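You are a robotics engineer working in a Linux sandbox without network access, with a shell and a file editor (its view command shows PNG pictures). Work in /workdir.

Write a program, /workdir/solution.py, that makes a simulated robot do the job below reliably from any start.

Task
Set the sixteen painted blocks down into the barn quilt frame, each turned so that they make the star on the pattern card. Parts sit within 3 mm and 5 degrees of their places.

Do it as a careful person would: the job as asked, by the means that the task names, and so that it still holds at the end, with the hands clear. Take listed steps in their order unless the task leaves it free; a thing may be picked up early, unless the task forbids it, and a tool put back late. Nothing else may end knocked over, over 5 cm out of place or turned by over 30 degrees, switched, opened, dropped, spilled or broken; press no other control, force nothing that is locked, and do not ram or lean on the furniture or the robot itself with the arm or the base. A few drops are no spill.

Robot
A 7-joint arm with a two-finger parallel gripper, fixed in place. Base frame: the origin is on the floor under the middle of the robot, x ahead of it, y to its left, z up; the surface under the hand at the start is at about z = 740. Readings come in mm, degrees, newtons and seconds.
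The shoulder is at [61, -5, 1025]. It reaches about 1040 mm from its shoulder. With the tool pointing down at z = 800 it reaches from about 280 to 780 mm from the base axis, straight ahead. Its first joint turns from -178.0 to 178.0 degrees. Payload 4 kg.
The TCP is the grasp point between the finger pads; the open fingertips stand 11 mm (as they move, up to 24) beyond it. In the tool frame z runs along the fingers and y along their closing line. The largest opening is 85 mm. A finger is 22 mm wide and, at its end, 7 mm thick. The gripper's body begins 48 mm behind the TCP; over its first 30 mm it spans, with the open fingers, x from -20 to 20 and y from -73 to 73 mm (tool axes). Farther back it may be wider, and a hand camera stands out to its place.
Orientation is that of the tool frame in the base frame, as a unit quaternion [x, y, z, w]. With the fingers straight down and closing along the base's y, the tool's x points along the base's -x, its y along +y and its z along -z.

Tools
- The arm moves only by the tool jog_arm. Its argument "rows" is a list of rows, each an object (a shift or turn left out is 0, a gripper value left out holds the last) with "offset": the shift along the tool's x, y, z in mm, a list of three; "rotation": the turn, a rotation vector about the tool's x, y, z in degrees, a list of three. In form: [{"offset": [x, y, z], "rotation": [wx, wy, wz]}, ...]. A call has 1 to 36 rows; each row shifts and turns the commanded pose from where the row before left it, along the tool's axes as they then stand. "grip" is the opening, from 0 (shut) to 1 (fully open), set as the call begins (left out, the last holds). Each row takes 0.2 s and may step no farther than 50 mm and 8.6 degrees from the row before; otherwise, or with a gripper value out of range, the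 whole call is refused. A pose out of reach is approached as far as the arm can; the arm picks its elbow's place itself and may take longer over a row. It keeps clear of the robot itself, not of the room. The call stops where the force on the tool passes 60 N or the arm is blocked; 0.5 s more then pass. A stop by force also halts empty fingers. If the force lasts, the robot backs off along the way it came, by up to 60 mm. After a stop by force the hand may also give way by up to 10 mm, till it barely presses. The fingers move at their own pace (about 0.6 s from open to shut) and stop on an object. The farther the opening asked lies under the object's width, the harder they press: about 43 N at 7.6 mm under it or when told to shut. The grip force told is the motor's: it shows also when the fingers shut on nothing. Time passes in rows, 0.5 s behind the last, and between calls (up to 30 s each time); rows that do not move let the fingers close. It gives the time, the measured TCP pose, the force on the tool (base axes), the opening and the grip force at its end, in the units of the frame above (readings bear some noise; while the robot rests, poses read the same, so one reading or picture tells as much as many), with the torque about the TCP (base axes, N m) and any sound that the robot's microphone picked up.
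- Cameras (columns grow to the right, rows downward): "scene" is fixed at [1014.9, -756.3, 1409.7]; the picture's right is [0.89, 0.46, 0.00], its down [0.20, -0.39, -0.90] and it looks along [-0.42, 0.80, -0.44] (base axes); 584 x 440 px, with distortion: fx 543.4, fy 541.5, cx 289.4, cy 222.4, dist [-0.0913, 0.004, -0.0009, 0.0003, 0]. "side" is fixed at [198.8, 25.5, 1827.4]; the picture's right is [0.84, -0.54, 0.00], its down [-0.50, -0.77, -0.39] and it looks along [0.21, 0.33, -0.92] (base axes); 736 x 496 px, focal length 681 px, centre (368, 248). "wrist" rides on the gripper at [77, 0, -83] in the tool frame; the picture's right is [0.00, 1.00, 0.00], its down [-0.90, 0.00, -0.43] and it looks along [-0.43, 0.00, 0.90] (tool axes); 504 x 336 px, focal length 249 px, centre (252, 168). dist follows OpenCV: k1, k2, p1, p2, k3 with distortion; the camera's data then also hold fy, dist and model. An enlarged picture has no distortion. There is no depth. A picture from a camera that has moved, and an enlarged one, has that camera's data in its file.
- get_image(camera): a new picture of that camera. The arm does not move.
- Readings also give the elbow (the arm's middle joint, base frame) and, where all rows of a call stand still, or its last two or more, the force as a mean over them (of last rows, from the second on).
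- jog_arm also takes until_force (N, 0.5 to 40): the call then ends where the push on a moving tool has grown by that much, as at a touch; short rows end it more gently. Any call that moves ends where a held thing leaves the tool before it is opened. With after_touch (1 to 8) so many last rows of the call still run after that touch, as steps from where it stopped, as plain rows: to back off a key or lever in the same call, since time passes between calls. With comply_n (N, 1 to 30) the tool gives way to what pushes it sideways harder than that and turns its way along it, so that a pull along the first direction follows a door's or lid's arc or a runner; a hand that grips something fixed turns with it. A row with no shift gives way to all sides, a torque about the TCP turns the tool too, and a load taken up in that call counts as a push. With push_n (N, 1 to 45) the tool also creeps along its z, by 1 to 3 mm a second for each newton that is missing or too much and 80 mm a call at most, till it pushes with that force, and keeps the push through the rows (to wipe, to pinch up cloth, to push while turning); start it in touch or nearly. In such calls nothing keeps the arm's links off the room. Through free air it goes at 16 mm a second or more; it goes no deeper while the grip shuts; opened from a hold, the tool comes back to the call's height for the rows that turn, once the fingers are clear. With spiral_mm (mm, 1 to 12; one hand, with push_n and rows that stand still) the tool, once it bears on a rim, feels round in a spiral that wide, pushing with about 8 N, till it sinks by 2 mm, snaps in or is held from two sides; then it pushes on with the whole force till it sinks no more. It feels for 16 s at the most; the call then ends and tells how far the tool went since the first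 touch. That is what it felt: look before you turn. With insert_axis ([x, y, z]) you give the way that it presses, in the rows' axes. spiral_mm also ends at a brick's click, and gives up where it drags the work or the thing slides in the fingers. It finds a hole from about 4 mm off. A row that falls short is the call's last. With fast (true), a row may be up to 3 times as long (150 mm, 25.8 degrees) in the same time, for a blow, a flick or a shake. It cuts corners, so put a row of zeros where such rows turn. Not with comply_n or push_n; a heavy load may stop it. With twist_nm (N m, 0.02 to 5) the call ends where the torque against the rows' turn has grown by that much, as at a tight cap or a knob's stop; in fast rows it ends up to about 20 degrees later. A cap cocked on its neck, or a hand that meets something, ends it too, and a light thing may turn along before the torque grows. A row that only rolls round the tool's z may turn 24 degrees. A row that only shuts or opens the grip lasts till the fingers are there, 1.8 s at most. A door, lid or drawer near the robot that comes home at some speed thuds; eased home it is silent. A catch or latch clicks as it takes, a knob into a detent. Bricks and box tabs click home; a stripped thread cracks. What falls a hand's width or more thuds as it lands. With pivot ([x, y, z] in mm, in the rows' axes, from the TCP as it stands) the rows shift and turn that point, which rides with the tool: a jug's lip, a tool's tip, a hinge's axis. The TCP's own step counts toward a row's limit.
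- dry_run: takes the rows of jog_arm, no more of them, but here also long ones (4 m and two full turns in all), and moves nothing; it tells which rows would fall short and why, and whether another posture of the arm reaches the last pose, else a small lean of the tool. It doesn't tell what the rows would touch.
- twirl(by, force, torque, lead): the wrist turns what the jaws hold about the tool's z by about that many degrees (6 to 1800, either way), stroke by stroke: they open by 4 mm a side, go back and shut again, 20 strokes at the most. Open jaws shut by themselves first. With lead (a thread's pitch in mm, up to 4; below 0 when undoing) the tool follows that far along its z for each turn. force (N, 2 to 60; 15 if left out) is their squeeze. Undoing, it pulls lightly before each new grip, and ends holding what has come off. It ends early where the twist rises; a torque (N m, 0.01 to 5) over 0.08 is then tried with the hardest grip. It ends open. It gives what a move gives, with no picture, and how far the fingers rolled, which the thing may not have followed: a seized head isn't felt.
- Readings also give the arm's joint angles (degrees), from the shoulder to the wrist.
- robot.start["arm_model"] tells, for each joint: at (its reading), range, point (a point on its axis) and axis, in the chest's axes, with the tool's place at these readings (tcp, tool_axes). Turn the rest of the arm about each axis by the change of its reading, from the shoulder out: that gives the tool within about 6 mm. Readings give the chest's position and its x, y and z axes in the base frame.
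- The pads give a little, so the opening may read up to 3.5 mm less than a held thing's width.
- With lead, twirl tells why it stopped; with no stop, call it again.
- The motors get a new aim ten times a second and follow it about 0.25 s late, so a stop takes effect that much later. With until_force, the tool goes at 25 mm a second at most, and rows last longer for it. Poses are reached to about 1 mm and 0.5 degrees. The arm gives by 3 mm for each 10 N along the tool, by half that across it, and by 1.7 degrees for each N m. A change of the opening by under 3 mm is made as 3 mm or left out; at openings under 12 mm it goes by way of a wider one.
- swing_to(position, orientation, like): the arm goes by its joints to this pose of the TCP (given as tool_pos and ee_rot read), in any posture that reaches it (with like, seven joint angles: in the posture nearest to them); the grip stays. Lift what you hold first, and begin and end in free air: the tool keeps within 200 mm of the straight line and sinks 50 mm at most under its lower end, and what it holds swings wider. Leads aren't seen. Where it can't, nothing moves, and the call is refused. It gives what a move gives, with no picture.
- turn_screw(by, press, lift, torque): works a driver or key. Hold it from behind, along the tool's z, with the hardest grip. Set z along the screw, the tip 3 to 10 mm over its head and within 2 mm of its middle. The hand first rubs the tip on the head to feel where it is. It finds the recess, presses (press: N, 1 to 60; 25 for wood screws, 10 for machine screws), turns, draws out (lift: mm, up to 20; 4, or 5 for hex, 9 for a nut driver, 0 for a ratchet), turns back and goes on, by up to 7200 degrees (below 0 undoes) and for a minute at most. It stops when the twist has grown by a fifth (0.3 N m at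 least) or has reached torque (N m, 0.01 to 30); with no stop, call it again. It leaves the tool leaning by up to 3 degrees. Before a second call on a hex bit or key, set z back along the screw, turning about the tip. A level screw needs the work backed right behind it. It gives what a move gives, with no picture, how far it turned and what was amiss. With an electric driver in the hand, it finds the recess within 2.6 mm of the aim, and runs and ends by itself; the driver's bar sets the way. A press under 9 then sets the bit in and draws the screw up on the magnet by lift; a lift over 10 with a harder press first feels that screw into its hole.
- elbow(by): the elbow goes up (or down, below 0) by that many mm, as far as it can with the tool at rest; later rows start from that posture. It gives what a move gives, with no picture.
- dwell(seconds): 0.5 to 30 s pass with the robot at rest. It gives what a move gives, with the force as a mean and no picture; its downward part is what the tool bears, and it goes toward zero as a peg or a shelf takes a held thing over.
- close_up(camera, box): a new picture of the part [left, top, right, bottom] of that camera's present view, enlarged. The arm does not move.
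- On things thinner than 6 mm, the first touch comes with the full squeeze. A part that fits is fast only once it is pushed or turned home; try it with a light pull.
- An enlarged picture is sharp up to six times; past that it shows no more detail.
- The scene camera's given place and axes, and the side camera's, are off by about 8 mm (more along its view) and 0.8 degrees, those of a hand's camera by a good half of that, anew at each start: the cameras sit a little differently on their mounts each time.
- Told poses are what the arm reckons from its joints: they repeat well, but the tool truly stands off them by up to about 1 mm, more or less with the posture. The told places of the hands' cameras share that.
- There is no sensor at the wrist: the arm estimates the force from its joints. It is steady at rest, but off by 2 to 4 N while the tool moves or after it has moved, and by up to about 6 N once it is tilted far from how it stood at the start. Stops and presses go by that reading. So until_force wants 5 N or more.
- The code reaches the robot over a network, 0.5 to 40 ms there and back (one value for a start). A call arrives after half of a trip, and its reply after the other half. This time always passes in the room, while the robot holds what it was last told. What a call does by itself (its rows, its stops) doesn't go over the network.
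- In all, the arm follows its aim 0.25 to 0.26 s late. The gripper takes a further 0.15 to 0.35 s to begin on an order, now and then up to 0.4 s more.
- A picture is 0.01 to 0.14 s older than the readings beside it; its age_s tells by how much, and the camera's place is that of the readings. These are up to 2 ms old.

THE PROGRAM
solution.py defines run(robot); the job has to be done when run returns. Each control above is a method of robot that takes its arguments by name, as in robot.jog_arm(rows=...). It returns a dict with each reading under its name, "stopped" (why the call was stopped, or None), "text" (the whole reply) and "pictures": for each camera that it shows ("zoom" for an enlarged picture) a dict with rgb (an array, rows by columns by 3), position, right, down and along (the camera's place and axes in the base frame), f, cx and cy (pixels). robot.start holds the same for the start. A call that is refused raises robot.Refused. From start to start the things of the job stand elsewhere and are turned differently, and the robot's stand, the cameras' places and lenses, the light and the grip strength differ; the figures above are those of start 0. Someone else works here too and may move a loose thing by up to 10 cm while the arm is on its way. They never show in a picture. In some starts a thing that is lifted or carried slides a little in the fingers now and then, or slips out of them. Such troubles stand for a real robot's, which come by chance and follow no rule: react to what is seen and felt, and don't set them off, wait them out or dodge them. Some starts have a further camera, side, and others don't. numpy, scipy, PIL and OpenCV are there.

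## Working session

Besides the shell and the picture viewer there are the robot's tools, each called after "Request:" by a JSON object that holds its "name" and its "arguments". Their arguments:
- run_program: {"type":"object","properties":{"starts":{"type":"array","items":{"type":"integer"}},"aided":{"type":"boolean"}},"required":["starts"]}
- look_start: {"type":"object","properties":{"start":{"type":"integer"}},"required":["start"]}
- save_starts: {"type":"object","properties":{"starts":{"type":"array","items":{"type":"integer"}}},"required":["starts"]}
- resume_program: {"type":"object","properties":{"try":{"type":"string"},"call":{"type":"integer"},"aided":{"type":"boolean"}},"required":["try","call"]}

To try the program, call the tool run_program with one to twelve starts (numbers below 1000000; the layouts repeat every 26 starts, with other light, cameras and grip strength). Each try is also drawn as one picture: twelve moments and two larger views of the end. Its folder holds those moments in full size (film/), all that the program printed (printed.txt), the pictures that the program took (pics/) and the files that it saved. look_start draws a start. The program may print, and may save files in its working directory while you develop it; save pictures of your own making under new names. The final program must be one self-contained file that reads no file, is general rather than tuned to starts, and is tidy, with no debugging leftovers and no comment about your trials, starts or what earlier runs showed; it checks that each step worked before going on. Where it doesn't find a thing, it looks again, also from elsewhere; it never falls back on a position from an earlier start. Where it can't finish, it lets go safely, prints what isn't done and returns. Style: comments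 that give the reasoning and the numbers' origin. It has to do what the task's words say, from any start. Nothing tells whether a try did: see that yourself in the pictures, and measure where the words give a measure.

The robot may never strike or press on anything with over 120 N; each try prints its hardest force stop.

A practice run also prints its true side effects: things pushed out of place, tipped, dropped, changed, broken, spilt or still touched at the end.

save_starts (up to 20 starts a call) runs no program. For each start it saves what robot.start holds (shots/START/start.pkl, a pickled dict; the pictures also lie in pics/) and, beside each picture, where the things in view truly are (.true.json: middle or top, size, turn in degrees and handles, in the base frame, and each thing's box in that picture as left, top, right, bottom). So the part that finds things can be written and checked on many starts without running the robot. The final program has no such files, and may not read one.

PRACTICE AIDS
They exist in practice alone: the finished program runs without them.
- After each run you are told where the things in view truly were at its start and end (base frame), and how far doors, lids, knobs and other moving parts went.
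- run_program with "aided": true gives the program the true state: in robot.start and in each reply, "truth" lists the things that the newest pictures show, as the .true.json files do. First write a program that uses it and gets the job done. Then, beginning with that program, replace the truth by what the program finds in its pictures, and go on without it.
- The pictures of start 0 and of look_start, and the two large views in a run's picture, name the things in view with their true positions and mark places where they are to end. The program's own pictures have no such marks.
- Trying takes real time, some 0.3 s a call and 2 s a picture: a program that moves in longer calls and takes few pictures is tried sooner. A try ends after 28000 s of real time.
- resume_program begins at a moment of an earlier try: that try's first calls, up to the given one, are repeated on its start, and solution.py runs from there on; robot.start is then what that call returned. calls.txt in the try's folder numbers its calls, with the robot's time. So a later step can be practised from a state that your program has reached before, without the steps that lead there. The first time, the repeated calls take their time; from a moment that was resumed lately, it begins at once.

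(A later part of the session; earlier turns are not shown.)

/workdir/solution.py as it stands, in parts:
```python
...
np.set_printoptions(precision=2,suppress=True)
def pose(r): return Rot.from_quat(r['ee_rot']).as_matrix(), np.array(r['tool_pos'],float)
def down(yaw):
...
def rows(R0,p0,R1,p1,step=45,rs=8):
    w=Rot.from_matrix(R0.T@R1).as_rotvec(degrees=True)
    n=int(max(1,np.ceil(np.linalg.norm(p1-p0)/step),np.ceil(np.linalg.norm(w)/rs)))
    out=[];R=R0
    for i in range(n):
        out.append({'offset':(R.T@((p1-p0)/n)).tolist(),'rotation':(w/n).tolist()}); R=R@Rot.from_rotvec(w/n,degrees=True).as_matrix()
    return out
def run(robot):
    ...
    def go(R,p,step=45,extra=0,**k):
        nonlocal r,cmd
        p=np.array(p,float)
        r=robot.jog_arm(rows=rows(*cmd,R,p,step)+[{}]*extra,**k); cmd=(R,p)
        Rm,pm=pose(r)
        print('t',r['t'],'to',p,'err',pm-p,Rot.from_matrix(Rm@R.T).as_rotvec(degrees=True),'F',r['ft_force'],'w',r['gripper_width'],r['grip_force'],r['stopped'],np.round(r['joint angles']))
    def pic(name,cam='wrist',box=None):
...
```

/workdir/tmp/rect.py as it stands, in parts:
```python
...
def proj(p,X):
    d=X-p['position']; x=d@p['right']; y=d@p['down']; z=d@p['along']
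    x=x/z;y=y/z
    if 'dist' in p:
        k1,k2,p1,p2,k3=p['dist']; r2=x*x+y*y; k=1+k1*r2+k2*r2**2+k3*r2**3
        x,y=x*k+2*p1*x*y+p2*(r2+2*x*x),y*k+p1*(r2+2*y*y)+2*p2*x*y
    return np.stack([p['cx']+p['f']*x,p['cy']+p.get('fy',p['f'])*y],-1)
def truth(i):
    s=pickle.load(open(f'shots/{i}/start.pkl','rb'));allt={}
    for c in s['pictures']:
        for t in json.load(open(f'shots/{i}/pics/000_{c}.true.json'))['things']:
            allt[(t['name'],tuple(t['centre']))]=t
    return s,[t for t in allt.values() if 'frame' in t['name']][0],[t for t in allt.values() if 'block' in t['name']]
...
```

View /workdir/tmp/a.png

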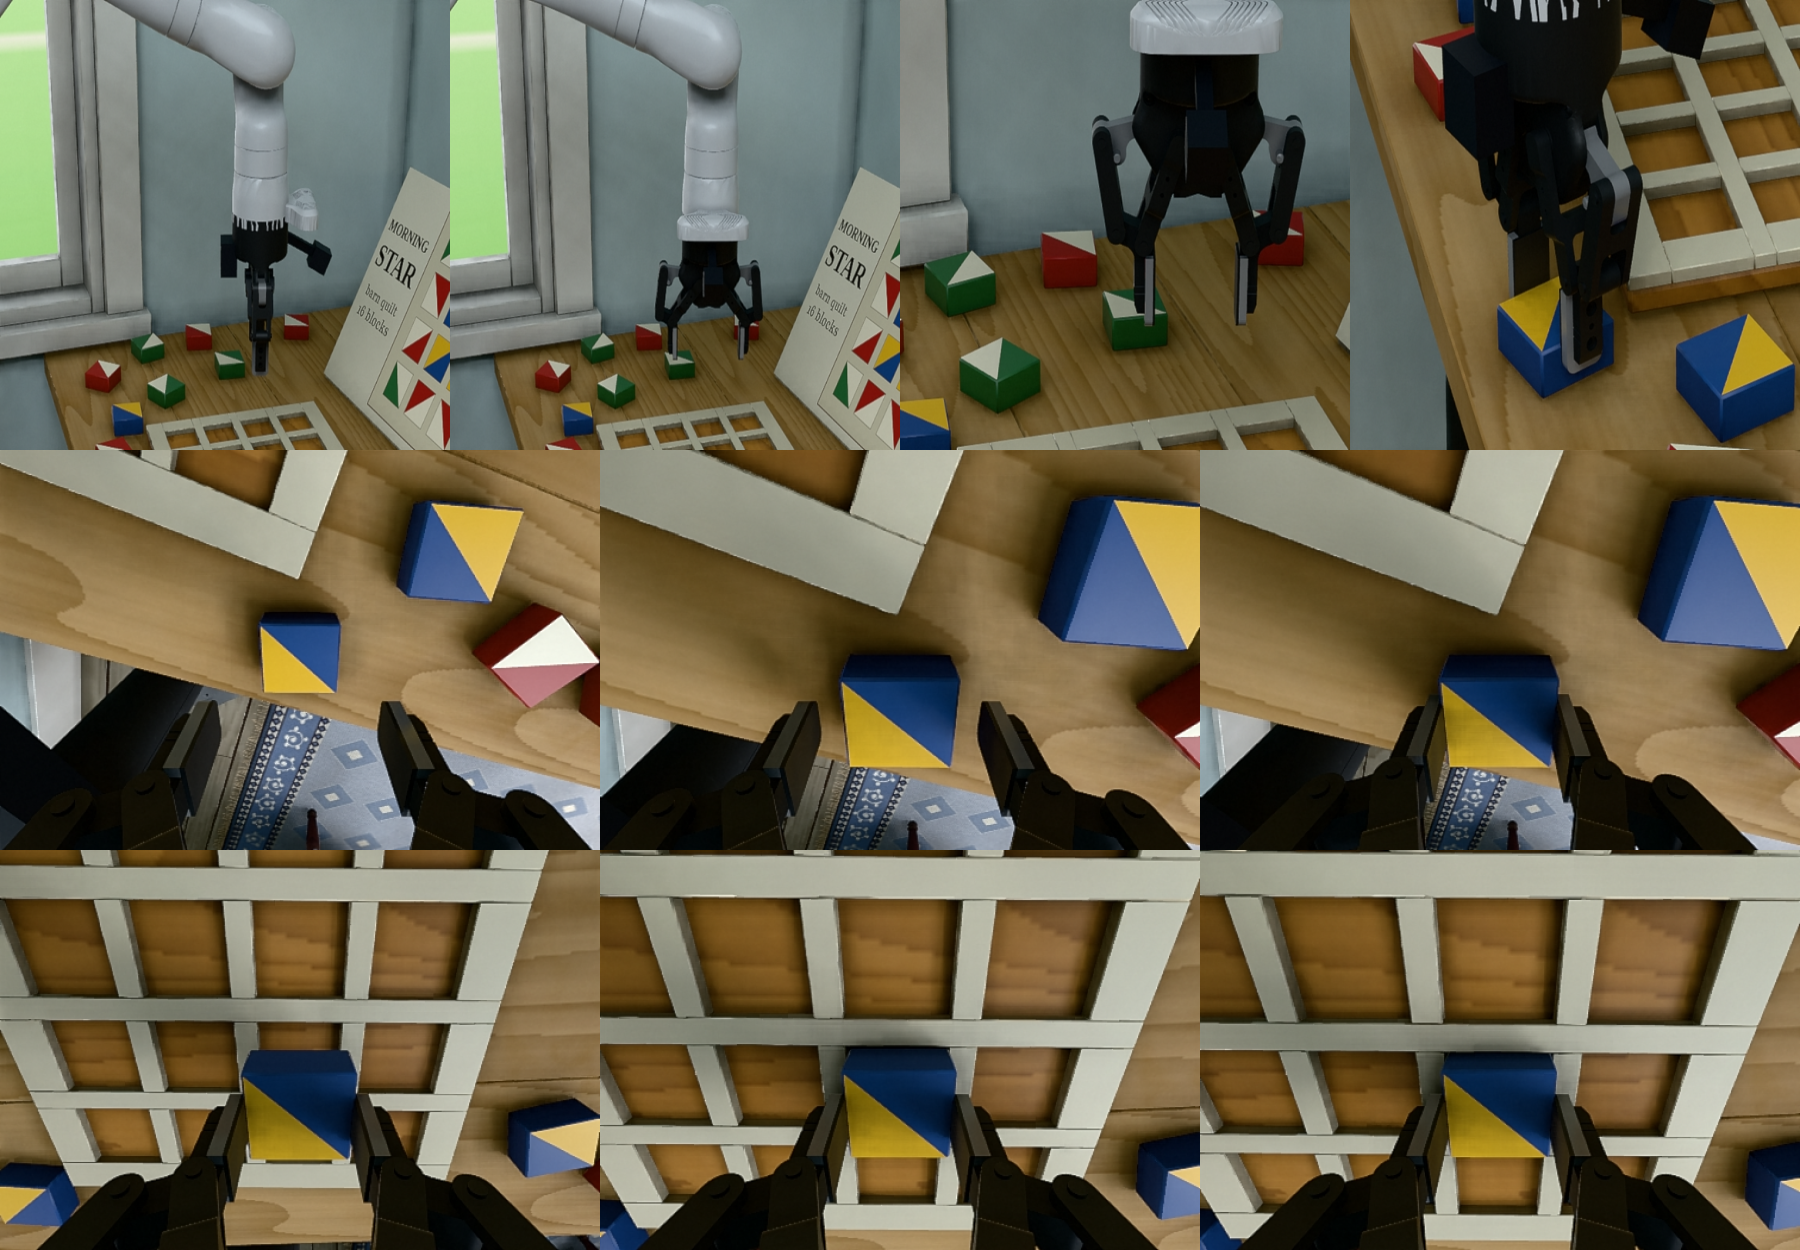

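```bash
cd /workdir && cat > tmp/coarse.py <<'E'
import sys,os,time; sys.path.insert(0,'tmp')
from rect import *
def lattice(u,v):
    inside=(abs(u)<138)&(abs(v)<138)
    pocket=(abs(u)<114)&(abs(v)<114)&(abs(u%60-30)<24)&(abs(v%60-30)<24)
    return inside&~pocket
def find(p,res=4.):
    xs=np.arange(-300,1150,res); ys=np.arange(-1000,1050,res)
    X=np.stack([*np.meshgrid(xs,ys),np.full((len(ys),len(xs)),761.)],-1)
    d=X-p['position']; z=d@p['along']
    ok=(z>20)&(np.hypot(d@p['right'],d@p['down'])<1.4*z)
    m=(proj(p,X)-.5).astype(np.float32); m[~ok]=-10
    rgb=cv2.GaussianBlur(p['rgb'].astype(np.float32),(0,0),.5)
    im=cv2.remap(rgb,m[...,0],m[...,1],cv2.INTER_LINEAR)
    f=(im.min(-1)+1)/(im.max(-1)+20)
    valid=im.sum(-1)>0
    f[~valid]=0.45
    best=[]
    g=np.arange(-160,160.1,res/2)
    for a in np.arange(0,90,3.):
        c,s=np.cos(np.radians(a)),np.sin(np.radians(a)); x,y=np.meshgrid(g,g)
        T=cv2.resize(lattice(c*x+s*y,-s*x+c*y).astype(np.float32),(81,81),interpolation=cv2.INTER_AREA)
        M=cv2.resize(((abs(c*x+s*y)<155)&(abs(-s*x+c*y)<155)).astype(np.float32),(81,81),interpolation=cv2.INTER_AREA)
        g2=np.arange(-220,220.1,res/2); x,y=np.meshgrid(g2,g2);u,v=c*x+s*y,-s*x+c*y
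        T=cv2.resize(lattice(u,v).astype(np.float32),(111,111),interpolation=cv2.INTER_AREA)
        M=cv2.resize(((abs(u)<155)&(abs(v)<155)).astype(np.float32),(111,111),interpolation=cv2.INTER_AREA)
        T=(T-(T*M).sum()/M.sum())*M; n=M.sum()
        num=cv2.filter2D(f,-1,T); s1=cv2.filter2D(f,-1,M); s2=cv2.filter2D(f*f,-1,M)
        r=num/np.sqrt((T*T).sum()*(np.maximum(s2-s1*s1/n,0)+n*0.003))
        j,i=np.unravel_index(r.argmax(),r.shape); best.append((r.max(),xs[i],ys[j],a))
    return max(best)
for i in sorted(int(x) for x in os.listdir('shots')):
    s,fr,bl=truth(i); o=[]
    for c,p in s['pictures'].items():
        t=time.time(); b=find(p)
        o.append('%s %.2f %4.0f %4.0f'%(c,b[0],np.hypot(b[1]-fr['centre'][0],b[2]-fr['centre'][1]),(b[3]-fr['yaw']+45)%90-45))
    print(i,' | '.join(o),round(time.time()-t,1),s['chest position'])
E
python3 tmp/coarse.py
```

```text
0 scene 0.82   11    0 | wrist 0.82    2    0 | side 0.55   14    0 0.6 [0.0, 0.1, 1024.9]
1 scene 0.63   51   -1 | wrist 0.73    6   -1 | side 0.69   13   -1 0.5 [-0.0, -0.2, 1024.7]
2 scene 0.80    4   -1 | wrist 0.77    7   -1 | side 0.46   12   -1 0.5 [0.1, -0.1, 1024.7]
3 scene 0.70    8    0 | wrist 0.81    4    0 | side 0.90    8    0 0.5 [-0.0, -0.2, 1024.8]
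4 scene 0.69   16   -1 | wrist 0.63    3   -1 | side 0.85    1    2 0.5 [0.1, -0.0, 1024.8]
5 scene 0.74   13    1 | wrist 0.85    3    1 | side 0.83    7    1 0.5 [-0.3, -0.0, 1025.0]
6 scene 0.77    9   -2 | wrist 0.75    5    1 | side 0.88   10   -2 0.5 [-0.0, -0.1, 1024.8]
7 scene 0.69   11    0 | wrist 0.70    9    0 | side 0.90    6    0 0.5 [-0.0, -0.0, 1024.8]
8 scene 0.85    9   -2 | wrist 0.81   12    1 | side 0.87   12    1 0.5 [-0.0, -0.0, 1024.8]
9 scene 0.82    8    1 | wrist 0.82   10    1 | side 0.32    3    1 0.5 [0.0, -0.2, 1024.9]
10 scene 0.81    5    0 | wrist 0.60   10    0 | side 0.91   12    0 0.5 [0.0, 0.2, 1024.8]
11 scene 0.82    7    0 | wrist 0.73    7    0 | side 0.91   16    0 0.5 [-0.0, -0.0, 1024.6]
12 scene 0.83   12    0 | wrist 0.80    8    0 | side 0.89   10    0 0.5 [-0.0, 0.0, 1024.7]
13 scene 0.81   17    1 | wrist 0.71   14    1 | side 0.86    6    1 0.5 [-0.1, 0.0, 1024.8]
14 scene 0.76   21    2 | wrist 0.84    4   -1 | side 0.90   26   -1 0.6 [0.1, -0.0, 1024.8]
15 scene 0.76    9   -1 | wrist 0.69    3   -1 | side 0.89   15   -1 0.6 [-0.3, 0.0, 1024.7]
16 scene 0.83   16    0 | wrist 0.85    8    0 | side 0.90    9    0 0.5 [-0.0, -0.0, 1024.8]
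17 scene 0.82   17    0 | wrist 0.61   13    0 | side 0.88   20    0 0.6 [-0.0, 0.0, 1024.8]
18 scene 0.46   64    0 | wrist 0.68    9    0 | side 0.89   17    0 0.5 [0.0, -0.1, 1024.8]
19 scene 0.78   18    0 | wrist 0.87    7    0 | side 0.88    2    0 0.5 [-0.1, 0.0, 1024.9]
20 scene 0.79   25   -1 | wrist 0.79    4   -1 | side 0.75    4   -1 0.6 [0.1, -0.1, 1024.7]
21 scene 0.79   25    0 | wrist 0.78    5    0 | side 0.61   10    0 0.6 [0.1, 0.0, 1025.0]
22 scene 0.78   12   -1 | wrist 0.75    9   -1 | side 0.89    5   -1 0.5 [-0.1, 0.1, 1024.8]
23 scene 0.60   38    0 | wrist 0.70    5    0 | side 0.91    6    0 0.6 [0.2, -0.1, 1024.8]
24 scene 0.79   15    0 | wrist 0.81   10    0 | side 0.88   11    0 0.6 [0.0, 0.0, 1024.9]
25 scene 0.79   21    0 | wrist 0.78    4    0 | side 0.87    4    0 0.6 [-0.0, 0.0, 1024.9]
26 scene 0.61   52    0 | wrist 0.84    2    0 | side 0.93   11    0 0.6 [-0.0, 0.2, 1024.7]
27 scene 0.54   54    2 | wrist 0.81    5   -1 | side 0.85   14   -1 0.6 [0.1, 0.0, 1024.8]
39 scene 0.80   18    1 | wrist 0.82    6    1 | side 0.40   12   -2 0.6 [0.0, 0.2, 1024.7]
52 scene 0.81    5    0 | wrist 0.77   11    0 | side 0.91    2    0 0.6 [-0.1, 0.2, 1024.8]
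65 scene 0.80   10    1 | wrist 0.81    3   -2 | side 0.84   10    1 0.6 [-0.1, 0.2, 1024.7]
1000 scene 0.61   52    0 | wrist 0.73    4    0 | side 0.92    7    0 0.6 [0.0, -0.0, 1024.8]
1001 scene 0.75   31    1 | wrist 0.79    6    1 | side 0.66    8    1 0.6 [0.1, -0.0, 1024.8]
1002 scene 0.82   24   -1 | wrist 0.68    3   -1 | side 0.91   12   -1 0.6 [0.0, -0.1, 1024.9]
5003 scene 0.83   13    0 | wrist 0.84    9    0 | side 0.52   11    0 0.6 [-0.1, -0.2, 1024.9]
5004 scene 0.80   10    0 | wrist 0.50   12    0 | side 0.94    6    0 0.6 [0.2, 0.1, 1024.8]
77777 scene 0.74   21    0 | wrist 0.85    7    0 | side 0.53   11    0 0.6 [0.1, -0.1, 1024.7]
123456 scene 0.72   40   -2 | wrist 0.79    2   -2 | side 0.87    7    1 0.6 [0.1, 0.0, 1024.7]
500000 scene 0.80   16   -1 | wrist 0.85    2   -1 | side 0.89    8   -1 0.6 [-0.0, 0.1, 1024.8]
900001 scene 0.75   13    0 | wrist 0.64    7    0 | side 0.89    8    0 0.6 [0.1, -0.0, 1024.9]
```

```bash
mkdir -p /workdir/src && cd /workdir && cat > src/a_base.py <<'E'
import itertools

import cv2
import numpy as np
from scipy import ndimage
from scipy.optimize import least_squares
from scipy.spatial.transform import Rotation

TABLE_Z = 740.0
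PITCH = 60.0
POCKET = 48.0
FRAME_HALF = 138.0
LATTICE_H = 21.0

def heading(deg):
    return np.array([np.cos(np.radians(deg)), np.sin(np.radians(deg)), 0.0])

def bearing(v):
    return float(np.degrees(np.arctan2(v[1], v[0])))

def wrap(deg, period=360.0):
    return (deg + period / 2) % period - period / 2

def turn(rotvec):
    return Rotation.from_rotvec(rotvec, degrees=True).as_matrix()

def tool_pose(position, yaw, tilt=0.0):
    x = heading(yaw)
    return np.array([*position, yaw, tilt * x[1], -tilt * x[0]])

def tool_axes(q):
    x = heading(q[3])
    return turn([q[4], q[5], 0.0]) @ np.array([x, [x[1], -x[0], 0], [0, 0, -1.0]]).T

class Arm:
    def __init__(self, robot):
        self.robot = robot
        self.reply = robot.start
        self.shoulder = np.array(robot.start["arm_model"]["point"][0][:2] + [0.0]) + robot.start["chest position"]
        self.aim = np.zeros(6)
        self.rewind()

    def rewind(self):
        self.aim[3] = bearing(np.subtract(self.reply["tool_pos"], self.shoulder)) + self.reply["joint angles"][6]
        self.aim = self.measured()
        self.settled = 0

    def measured(self):
        R = Rotation.from_quat(self.reply["ee_rot"]).as_matrix()
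        axis = np.cross([0, 0, -1.0], R[:, 2])
        s = np.linalg.norm(axis)
        lean = axis * np.degrees(np.arctan2(s, -R[2, 2])) / max(s, 1e-9)
        yaw = bearing(turn(-lean) @ R[:, 0])
        return np.array([*self.reply["tool_pos"], self.aim[3] + wrap(yaw - self.aim[3]), lean[0], lean[1]])

    def rows(self, poses, step=40.0):
        rows, a = [], self.aim
        for b in poses:
            d = b - a
            n = int(max(1, np.ceil(np.linalg.norm(d[:3]) / step), np.ceil(np.linalg.norm(d[3:]) / 8.0)))
            for k in range(n):
                q0, q1 = a + d * k / n, a + d * (k + 1) / n
                R0 = tool_axes(q0)
                w = Rotation.from_matrix(R0.T @ tool_axes(q1)).as_rotvec(degrees=True)
                rows.append(({"offset": (R0.T @ d[:3] / n).tolist(), "rotation": w.tolist()}, q1))
            a = b
        return rows

    def move(self, *poses, step=40.0, rest=0, **options):
        rows = self.rows(poses, step) + [({}, poses[-1])] * rest
        for k in range(0, len(rows), 36):
            part = rows[k:k + 36]
            self.reply = self.robot.jog_arm(rows=[r for r, _ in part], **options)
            self.aim = part[-1][1].copy()
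            error = self.measured() - self.aim
            if self.reply["stopped"] or np.abs(error).max() > 4:
                self.aim += error
                self.settled = 0
                return False
        return True
E
cat > src/x_collect.py <<'E'
import pickle
np.set_printoptions(precision=1,suppress=True,linewidth=200)
def proj(p,X):
    d=X-p['position']; x=d@p['right']; y=d@p['down']; z=d@p['along']
    x=x/z;y=y/z
    if 'dist' in p:
        k1,k2,p1,p2,k3=p['dist']; r2=x*x+y*y; k=1+k1*r2+k2*r2**2+k3*r2**3
        x,y=x*k+2*p1*x*y+p2*(r2+2*x*x),y*k+p1*(r2+2*y*y)+2*p2*x*y
    return np.stack([p['cx']+p['f']*x,p['cy']+p.get('fy',p['f'])*y],-1)
def run(robot):
    arm=Arm(robot); log=[]
    fr=[t for t in robot.start['truth'] if 'frame' in t['name']][0]
    c=np.array(fr['centre']); az=bearing(c-arm.shoulder); r=np.hypot(*(c-arm.shoulder)[:2])
    def go(q,**k):
        ok=arm.move(q,rest=1,**k); print(ok,q,np.round(arm.reply['joint angles']),arm.reply['elbow'],arm.reply['stopped'])
    def pic(n,box=None):
        q=robot.get_image(camera='wrist') if box is None else robot.close_up(camera='wrist',box=box)
        log.append((n,list(q['pictures'].values())[0],arm.reply))
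    hub=arm.shoulder+heading(az)*np.clip(r,480,560)
    H=lambda z:[hub[0],hub[1],z]
    print(arm.aim)
    go(tool_pose(H(1050),arm.aim[3]))
    go(tool_pose(H(1050),az))
    j=arm.reply['joint angles']
    if j[1]<0 or abs(j[2])>90:
        arm.reply=robot.swing_to(position=arm.reply['tool_pos'],orientation=arm.reply['ee_rot'],like=[az,25,0,75,0,80,0]); arm.rewind(); print('swing',arm.reply['text'])
    arm.reply=robot.elbow(by=300); print('elbow',arm.reply['joint angles'],arm.reply['stopped'],arm.measured()-arm.aim)
    for a in (0,75,-75):
        go(tool_pose(H(1100),az+a,45)); pic('t%d'%a)
    for a in (-135,-45,45,135):
        go(tool_pose([c[0],c[1],950],az+a)); pic('v%d'%a)
    pic('z',[168,56,336,168])
    pickle.dump((log,fr),open('log.pkl','wb'))
E
cat src/a_base.py src/x_collect.py > solution.py
```

```text
(no output)
```

Request:
{"name": "run_program", "arguments": {"starts": [5,13,8,16], "aided": true}}

```text
start 5: the program ran to its end; ended at 39 s after 19 calls; force stops 0; side effects: none; picture: runs/006_start5/film.png
truly, at the start (base frame, mm): barn quilt frame middle [467.0, 151.0, 750.0], turned 8.0 degrees; quilt block middle [630.0, -82.0, 751.0], turned 139.0 degrees; quilt block middle [504.0, -84.0, 751.0], turned 101.0 degrees; quilt block middle [289.0, 368.0, 751.0], turned -31.0 degrees; quilt block middle [355.0, -59.0, 751.0], turned -134.0 degrees; quilt block middle [412.0, 481.0, 751.0], turned -95.0 degrees; quilt block middle [342.0, 545.0, 751.0], turned -166.0 degrees; quilt block middle [309.0, -244.0, 751.0], turned 77.0 degrees; quilt block middle [374.0, 379.0, 751.0], turned -58.0 degrees; quilt block middle [711.0, -185.0, 751.0], turned -81.0 degrees; quilt block middle [264.0, -93.0, 751.0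], turned -98.0 degrees; quilt block middle [502.0, -212.0, 751.0], turned 13.0 degrees; quilt block middle [522.0, 401.0, 751.0], turned -16.0 degrees; quilt block middle [704.0, 428.0, 751.0], turned -134.0 degrees; quilt block middle [594.0, 395.0, 751.0], turned -97.0 degrees; quilt block middle [494.0, 506.0, 751.0], turned -45.0 degrees
truly, at the end (base frame, mm): barn quilt frame middle [467.0, 151.0, 750.0], turned 8.0 degrees; quilt block middle [630.0, -82.0, 751.0], turned 139.0 degrees; quilt block middle [504.0, -84.0, 751.0], turned 101.0 degrees; quilt block middle [289.0, 368.0, 751.0], turned -31.0 degrees; quilt block middle [355.0, -59.0, 751.0], turned -134.0 degrees; quilt block middle [412.0, 481.0, 751.0], turned -95.0 degrees; quilt block middle [342.0, 545.0, 751.0], turned -166.0 degrees; quilt block middle [309.0, -244.0, 751.0], turned 77.0 degrees; quilt block middle [374.0, 379.0, 751.0], turned -58.0 degrees; quilt block middle [711.0, -185.0, 751.0], turned -81.0 degrees; quilt block middle [264.0, -93.0, 751.0], turned -98.0 degrees; quilt block middle [502.0, -212.0, 751.0], turned 13.0 degrees; quilt block middle [522.0, 401.0, 751.0], turned -16.0 degrees; quilt block middle [704.0, 428.0, 751.0], turned -134.0 degrees; quilt block middle [594.0, 395.0, 751.0], turned -97.0 degrees; quilt block middle [494.0, 506.0, 751.0], turned -45.0 degrees
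[ 429.1  -53.  1068.9 -180.     0.     0. ]
True [ 509.8  166.9 1050.  -180.    -0.     0. ] [-123.  -54.  -80.   74.  -56.  108. -154.] [236.0, 294.0, 1268.9] None
True [ 509.8  166.9 1050.    20.3    0.    -0. ] [-131.  -32. -124.   74.  -26.   87.   24.] [197.1, 183.1, 1378.1] None
swing t: 15.2
tool_pos: [509.1, 166.4, 1049.6]
ee_rot: [0.985, 0.175, -0.001, -0.001]
ft_force: [0.3, -0.9, -0.2]
wrist_torque: [0.13, -0.01, 0.05]
gripper_width: 85.2
grip_force: 0.1
joint angles: [19.5, 23.8, -1.0, 75.5, 0.3, 80.8, -0.2]
elbow: [222.0, 52.0, 1410.1]
chest position: [-0.3, -0.0, 1025.0]
chest axes: [[1.0, 0.0, 0.0], [0.0, 1.0, 0.0], [0.0, 0.0, 1.0]]
elbow [19.5, 23.7, -1.0, 75.5, 0.3, 80.8, -0.2] None [ 0.  -0.2  0.3  0.   0.   0. ]
True [ 509.8  166.9 1100.    20.3   15.6  -42.2] [ 18.  -4.  -2. 117.  -2.  22.   3.] [36.1, -13.0, 1445.0] None
True [ 509.8  166.9 1100.    95.3   44.8    4.2] [  0.  24.  10.  82. -47.  89. 112.] [231.9, -5.2, 1409.1] None
True [ 509.8  166.9 1100.   -54.7  -36.7  -26. ] [ 76.  28.  46.  84.  26.  76. -94.] [117.0, 194.9, 1393.0] None
True [ 467.   151.   950.  -114.7   -0.     0. ] [  51.   26.   44.   98.  -20.   64. -115.] [186.0, 144.0, 1400.0] None
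True [467.  151.  950.  -24.7  -0.   -0. ] [ 35.  23.  21.  97.  -9.  61. -36.] [199.0, 92.2, 1410.9] None
True [467.  151.  950.   65.3   0.   -0. ] [22. 23.  2. 97. -0. 61. 46.] [212.1, 53.9, 1413.0] None
True [467.  151.  950.  155.3   0.    0. ] [  8.  24. -18.  96.   8.  61. 128.] [226.1, 15.8, 1411.1] None

start 13: the program ran to its end; ended at 32 s after 18 calls; force stops 0; side effects: none; picture: runs/006_start13/film.png
truly, at the start (base frame, mm): barn quilt frame middle [410.0, 174.0, 750.0], turned 86.0 degrees; quilt block middle [285.0, -125.0, 751.0], turned 48.0 degrees; quilt block middle [468.0, -184.0, 751.0], turned -135.0 degrees; quilt block middle [354.0, 386.0, 751.0], turned -104.0 degrees; quilt block middle [333.0, -206.0, 751.0], turned -135.0 degrees; quilt block middle [490.0, 430.0, 751.0], turned 63.0 degrees; quilt block middle [269.0, 464.0, 751.0], turned 163.0 degrees; quilt block middle [550.0, -145.0, 751.0], turned 13.0 degrees; quilt block middle [383.0, 568.0, 751.0], turned -13.0 degrees; quilt block middle [680.0, -129.0, 751.0], turned -64.0 degrees; quilt block middle [666.0, -209.0, 751.0], turned 167.0 degrees; quilt block middle [332.0, -28.0, 751.0], turned 40.0 degrees; quilt block middle [551.0, 516.0, 751.0], turned -159.0 degrees; quilt block middle [606.0, 71.0, 751.0], turned 173.0 degrees; quilt block middle [391.0, 484.0, 751.0], turned -75.0 degrees; quilt block middle [638.0, 444.0, 751.0], turned -51.0 degrees
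truly, at the end (base frame, mm): barn quilt frame middle [410.0, 174.0, 750.0], turned 86.0 degrees; quilt block middle [285.0, -125.0, 751.0], turned 48.0 degrees; quilt block middle [468.0, -184.0, 751.0], turned -135.0 degrees; quilt block middle [354.0, 386.0, 751.0], turned -104.0 degrees; quilt block middle [333.0, -206.0, 751.0], turned -135.0 degrees; quilt block middle [490.0, 430.0, 751.0], turned 63.0 degrees; quilt block middle [269.0, 464.0, 751.0], turned 163.0 degrees; quilt block middle [550.0, -145.0, 751.0], turned 13.0 degrees; quilt block middle [383.0, 568.0, 751.0], turned -13.0 degrees; quilt block middle [680.0, -129.0, 751.0], turned -64.0 degrees; quilt block middle [666.0, -209.0, 751.0], turned 167.0 degrees; quilt block middle [332.0, -28.0, 751.0], turned 40.0 degrees; quilt block middle [551.0, 516.0, 751.0], turned -159.0 degrees; quilt block middle [606.0, 71.0, 751.0], turned 173.0 degrees; quilt block middle [391.0, 484.0, 751.0], turned -75.0 degrees; quilt block middle [638.0, 444.0, 751.0], turned -51.0 degrees
[ 161.2  430.5 1065.8  180.    -0.1    0. ]
True [ 489.7  213.6 1050.   180.     0.     0. ] [ 30.  24.   6.  76.  -3.  81. 156.] [209.9, 81.1, 1409.0] None
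True [ 489.7  213.6 1050.    26.4    0.    -0. ] [ 51.  26.  40.  76. -17.  83.  15.] [186.1, 143.9, 1400.0] None
elbow [44.5, 24.9, 29.5, 76.2, -12.3, 81.9, 11.0] None [ 0.7 -0.8 -0.2  0.2  0.3  0.1]
True [ 489.7  213.6 1100.    26.4   20.   -40.3] [ 54.  -5.  26. 118.   8.  22.  -7.] [45.1, -29.9, 1444.1] None
True [ 489.7  213.6 1100.   101.4   44.1    8.9] [ 24.  27.  38.  84. -56.  98. 119.] [239.1, 73.1, 1398.0] None
True [ 489.7  213.6 1100.   -48.6  -33.7  -29.8] [ 96.  53.  97.  84. -16.  73. -58.] [37.1, 338.0, 1274.0] None
True [ 410.   174.   950.  -108.6   -0.     0. ] [ 80.  45.  93. 106. -46.  80. -84.] [126.0, 297.1, 1315.8] None
True [410.  174.  950.  -18.6  -0.   -0. ] [ 74.  29.  70. 106. -30.  66. -12.] [127.0, 199.3, 1390.0] None
True [410.  174.  950.   71.4   0.   -0. ] [ 61.  21.  46. 106. -17.  60.  63.] [142.0, 130.1, 1417.0] None
True [410.  174.  950.  161.4   0.    0. ] [ 44.  18.  24. 106.  -8.  58. 144.] [157.0, 87.2, 1425.2] None

start 8: the program ran to its end; ended at 31 s after 18 calls; force stops 0; side effects: none; picture: runs/006_start8/film.png
truly, at the start (base frame, mm): barn quilt frame middle [496.0, 391.0, 750.0], turned -43.0 degrees; quilt block middle [491.0, 129.0, 751.0], turned -159.0 degrees; quilt block middle [617.0, 62.0, 751.0], turned 176.0 degrees; quilt block middle [288.0, 475.0, 751.0], turned -62.0 degrees; quilt block middle [654.0, -19.0, 751.0], turned 112.0 degrees; quilt block middle [197.0, 586.0, 751.0], turned 52.0 degrees; quilt block middle [208.0, 429.0, 751.0], turned 90.0 degrees; quilt block middle [781.0, 89.0, 751.0], turned -135.0 degrees; quilt block middle [509.0, 813.0, 751.0], turned 95.0 degrees; quilt block middle [639.0, 174.0, 751.0], turned -71.0 degrees; quilt block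 middle [846.0, 197.0, 751.0], turned 13.0 degrees; quilt block middle [681.0, 277.0, 751.0], turned -168.0 degrees; quilt block middle [412.0, 580.0, 751.0], turned 105.0 degrees; quilt block middle [469.0, 724.0, 751.0], turned 127.0 degrees; quilt block middle [294.0, 316.0, 751.0], turned -138.0 degrees; quilt block middle [324.0, 634.0, 751.0], turned 170.0 degrees
truly, at the end (base frame, mm): barn quilt frame middle [496.0, 391.0, 750.0], turned -43.0 degrees; quilt block middle [491.0, 129.0, 751.0], turned -159.0 degrees; quilt block middle [617.0, 62.0, 751.0], turned 176.0 degrees; quilt block middle [288.0, 475.0, 751.0], turned -62.0 degrees; quilt block middle [654.0, -19.0, 751.0], turned 112.0 degrees; quilt block middle [197.0, 586.0, 751.0], turned 52.0 degrees; quilt block middle [208.0, 429.0, 751.0], turned 90.0 degrees; quilt block middle [781.0, 89.0, 751.0], turned -135.0 degrees; quilt block middle [509.0, 813.0, 751.0], turned 95.0 degrees; quilt block middle [639.0, 174.0, 751.0], turned -71.0 degrees; quilt block middle [846.0, 197.0, 751.0], turned 13.0 degrees; quilt block middle [681.0, 277.0, 751.0], turned -168.0 degrees; quilt block middle [412.0, 580.0, 751.0], turned 105.0 degrees; quilt block middle [469.0, 724.0, 751.0], turned 127.0 degrees; quilt block middle [294.0, 316.0, 751.0], turned -138.0 degrees; quilt block middle [324.0, 634.0, 751.0], turned 170.0 degrees
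[ 133.   423.1 1063.6  180.1    0.     0. ]
True [ 476.9  373.9 1050.   180.1   -0.     0. ] [ 44.  36.   5.  56.  -3.  89. 140.] [240.0, 167.0, 1366.1] None
True [ 476.9  373.9 1050.    41.9    0.    -0. ] [ 57.  38.  34.  56. -20.  91.  12.] [207.1, 215.1, 1355.9] None
elbow [53.1, 36.5, 24.9, 56.1, -14.5, 90.1, 9.2] None [-0.1 -0.4  0.1  0.1 -0.   0.1]
True [ 476.9  373.9 1100.    41.9   30.   -33.5] [ 63.   7.  24. 107. -11.  22.  10.] [88.9, 44.9, 1442.2] None
True [ 476.9  373.9 1100.   116.9   40.1   20.3] [ 16.  35.  -6.  65. -41.  87. 100.] [290.9, 59.1, 1372.0] None
True [ 476.9  373.9 1100.   -33.1  -24.6  -37.7] [ 89.  40.  50.  67.  15.  78. -84.] [71.9, 273.0, 1345.0] None
True [496.  391.  950.  -93.1  -0.    0. ] [  61.   46.   42.   64.  -29.   80. -116.] [214.1, 262.0, 1316.0] None
True [496.  391.  950.   -3.1  -0.   -0. ] [ 53.  43.  24.  63. -16.  77. -34.] [238.1, 226.1, 1331.8] None
True [496.  391.  950.   86.9   0.   -0. ] [42. 42.  1. 63. -1. 75. 46.] [270.9, 185.0, 1339.2] None
True [496.  391.  950.  176.9   0.    0. ] [ 33.  43. -19.  62.  13.  76. 127.] [305.1, 150.9, 1332.0] None

start 16: the program ran to its end; ended at 30 s after 18 calls; force stops 0; side effects: none; picture: runs/006_start16/film.png
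truly, at the start (base frame, mm): barn quilt frame middle [428.0, 371.0, 750.0], turned -45.0 degrees; quilt block middle [498.0, 81.0, 751.0], turned 133.0 degrees; quilt block middle [728.0, 168.0, 751.0], turned -38.0 degrees; quilt block middle [257.0, 278.0, 751.0], turned -160.0 degrees; quilt block middle [380.0, 136.0, 751.0], turned -101.0 degrees; quilt block middle [88.0, 562.0, 751.0], turned 117.0 degrees; quilt block middle [138.0, 642.0, 751.0], turned -172.0 degrees; quilt block middle [838.0, 230.0, 751.0], turned -98.0 degrees; quilt block middle [157.0, 384.0, 751.0], turned 36.0 degrees; quilt block middle [598.0, 38.0, 751.0], turned -18.0 degrees; quilt block middle [697.0, 283.0, 751.0], turned -77.0 degrees; quilt block middle [646.0, 137.0, 751.0], turned 157.0 degrees; quilt block middle [270.0, 505.0, 751.0], turned 143.0 degrees; quilt block middle [309.0, 581.0, 751.0], turned -149.0 degrees; quilt block middle [338.0, 713.0, 751.0], turned -151.0 degrees; quilt block middle [211.0, 603.0, 751.0], turned 55.0 degrees
truly, at the end (base frame, mm): barn quilt frame middle [428.0, 371.0, 750.0], turned -45.0 degrees; quilt block middle [498.0, 81.0, 751.0], turned 133.0 degrees; quilt block middle [728.0, 168.0, 751.0], turned -38.0 degrees; quilt block middle [257.0, 278.0, 751.0], turned -160.0 degrees; quilt block middle [380.0, 136.0, 751.0], turned -101.0 degrees; quilt block middle [88.0, 562.0, 751.0], turned 117.0 degrees; quilt block middle [138.0, 642.0, 751.0], turned -172.0 degrees; quilt block middle [838.0, 230.0, 751.0], turned -98.0 degrees; quilt block middle [157.0, 384.0, 751.0], turned 36.0 degrees; quilt block middle [598.0, 38.0, 751.0], turned -18.0 degrees; quilt block middle [697.0, 283.0, 751.0], turned -77.0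 degrees; quilt block middle [646.0, 137.0, 751.0], turned 157.0 degrees; quilt block middle [270.0, 505.0, 751.0], turned 143.0 degrees; quilt block middle [309.0, 581.0, 751.0], turned -149.0 degrees; quilt block middle [338.0, 713.0, 751.0], turned -151.0 degrees; quilt block middle [211.0, 603.0, 751.0], turned 55.0 degrees
[ 410.6   98.8 1090.5  179.9    0.     0. ]
True [ 428.   371.  1050.   179.9    0.     0. ] [ 18.  42. -62.  64.  36.  92. 110.] [325.9, 75.0, 1341.9] None
True [ 428.   371.  1050.    45.2    0.    -0. ] [ 29.  33. -32.  65.  17.  86. -12.] [262.0, 104.2, 1379.1] None
elbow [33.8, 31.5, -21.2, 65.1, 10.9, 85.1, -7.7] None [-0.2  0.1  0.4  0.1  0.  -0.1]
True [ 428.   371.  1100.    45.2   31.9  -31.7] [ 22.   3. -24. 111.   4.  21.  -4.] [80.0, 2.0, 1444.9] None
True [ 428.   371.  1100.   120.2   38.9   22.7] [ -5.  37. -48.  73. -19.  76.  88.] [309.1, -27.9, 1363.0] None
True [ 428.   371.  1100.   -29.8  -22.3  -39.1] [  72.   29.    4.   74.   42.   86. -105.] [129.0, 192.9, 1392.0] None
True [428.  371.  950.  -89.8  -0.   -0. ] [  48.   33.    4.   79.   -2.   68. -133.] [219.9, 166.9, 1376.0] None
True [428.  371.  950.    0.2   0.   -0. ] [ 35.  35. -18.  78.  11.  69. -54.] [259.9, 131.0, 1370.9] None
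True [428.  371.  950.   90.2   0.    0. ] [ 23.  40. -41.  78.  26.  72.  25.] [306.0, 96.1, 1352.1] None
True [428.  371.  950.  180.2  -0.    0. ] [ 15.  47. -62.  77.  41.  79. 104.] [358.1, 69.1, 1314.1] None
```

```bash
cd /workdir && python3 - <<'E'
import pickle,cv2,numpy as np
from scipy.spatial.transform import Rotation as Rot
np.set_printoptions(precision=2,suppress=True,linewidth=200)
rows=[]
for s in (5,13,8,16):
    L,fr=pickle.load(open(f'runs/006_start{s}/log.pkl','rb'))
    D={n:p['rgb'] for n,p,_ in L}
    rows.append(np.hstack([D[k] for k in ('t0','t75','t-75','v45')]))
    if s in(5,8):
      for n,p,r in L[:7]:
        R=Rot.from_quat(r['ee_rot']).as_matrix()
        print(s,n,R.T@(p['position']-r['tool_pos']),Rot.from_matrix(R.T@np.array([p['right'],p['down'],p['along']]).T).as_euler('zyx',degrees=True))
cv2.imwrite('tmp/a.png',np.vstack(rows)[...,::-1])
E
```

```text
5 t0 [ 77.39  -0.37 -81.83] [ 89.93 -25.49   0.04]
5 t75 [ 76.86   0.96 -82.64] [ 89.92 -25.45  -0.02]
5 t-75 [ 76.6   -0.96 -82.81] [ 89.97 -25.5    0.1 ]
5 v-135 [ 76.02  -0.57 -82.6 ] [ 89.92 -25.53   0.06]
5 v-45 [ 77.63  -1.09 -82.71] [ 89.91 -25.44   0.05]
5 v45 [ 77.88   0.55 -82.68] [ 89.96 -25.52  -0.  ]
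5 v135 [ 76.06   1.15 -82.62] [ 89.99 -25.51  -0.02]
8 t0 [ 77.1    0.46 -82.41] [ 89.97 -25.4   -0.08]
8 t75 [ 76.7    1.06 -82.85] [ 90.   -25.57  -0.07]
8 t-75 [ 77.33  -0.71 -82.21] [ 90.05 -25.52   0.  ]
8 v-135 [ 76.56  -0.85 -82.81] [ 89.89 -25.47   0.01]
8 v-45 [ 78.12   0.02 -82.8 ] [ 90.03 -25.49  -0.01]
8 v45 [ 77.09   1.2  -82.48] [ 90.04 -25.53   0.02]
8 v135 [ 76.21   0.12 -82.59] [ 90.04 -25.54   0.09]
```

View /workdir/tmp/a.png

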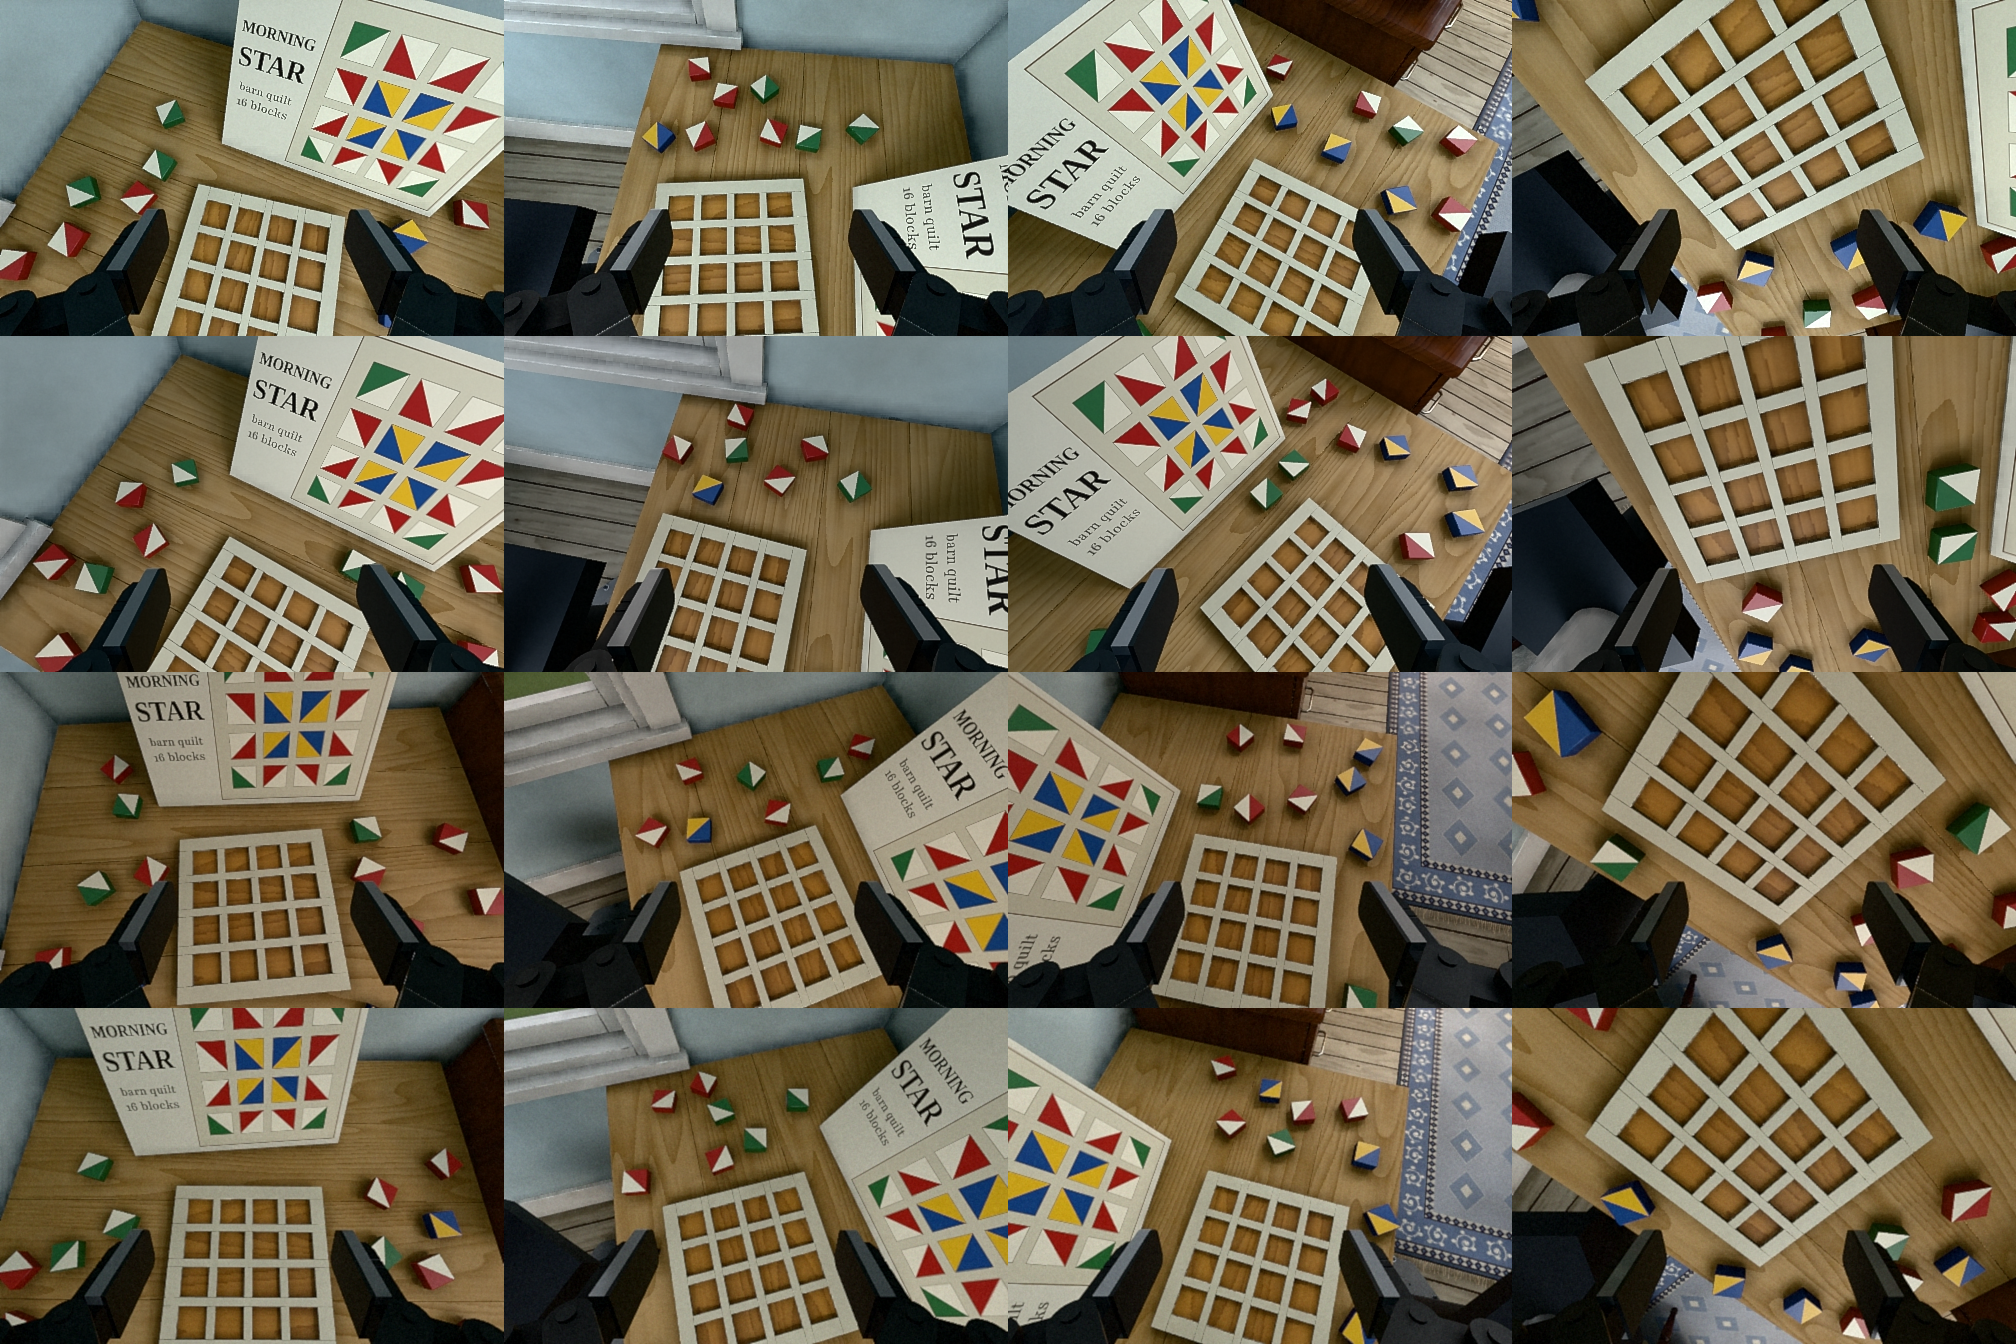

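```bash
cd /workdir && python3 - <<'E'
import pickle,cv2,numpy as np
L=pickle.load(open('runs/005_start0/log.pkl','rb'))
for n,q in L: print(n,len(q['truth']),set(t['name'] for t in q['truth']),end=' | ')
D={n:list(q['pictures'].values())[0]['rgb'] for n,q in L}
Z=[pickle.load(open(f'runs/006_start{s}/log.pkl','rb'))[0][-1][1]['rgb'] for s in (8,)]
def z(a,k): return cv2.resize(a,None,fx=k,fy=k,interpolation=cv2.INTER_NEAREST)
a=z(D['h7'][140:280,180:330],5); b=z(D['h3'][20:160,354:504],5)
cv2.imwrite('tmp/a.png',np.hstack([a,b])[...,::-1])
E
```

```text
side 16 {'barn quilt frame', 'quilt block'} | front 16 {'barn quilt frame', 'quilt block'} | front2 16 {'barn quilt frame', 'quilt block'} | h1 16 {'barn quilt frame', 'quilt block'} | h2 16 {'barn quilt frame', 'quilt block'} | h3 16 {'barn quilt frame', 'quilt block'} | h4 16 {'barn quilt frame', 'quilt block'} | g 16 {'barn quilt frame', 'quilt block'} | h5 16 {'barn quilt frame', 'quilt block'} | h6 16 {'barn quilt frame', 'quilt block'} | h7 16 {'barn quilt frame', 'quilt block'} | h8 16 {'barn quilt frame', 'quilt block'} | h9 16 {'barn quilt frame', 'quilt block'} | h10 16 {'barn quilt frame', 'quilt block'} | 
```

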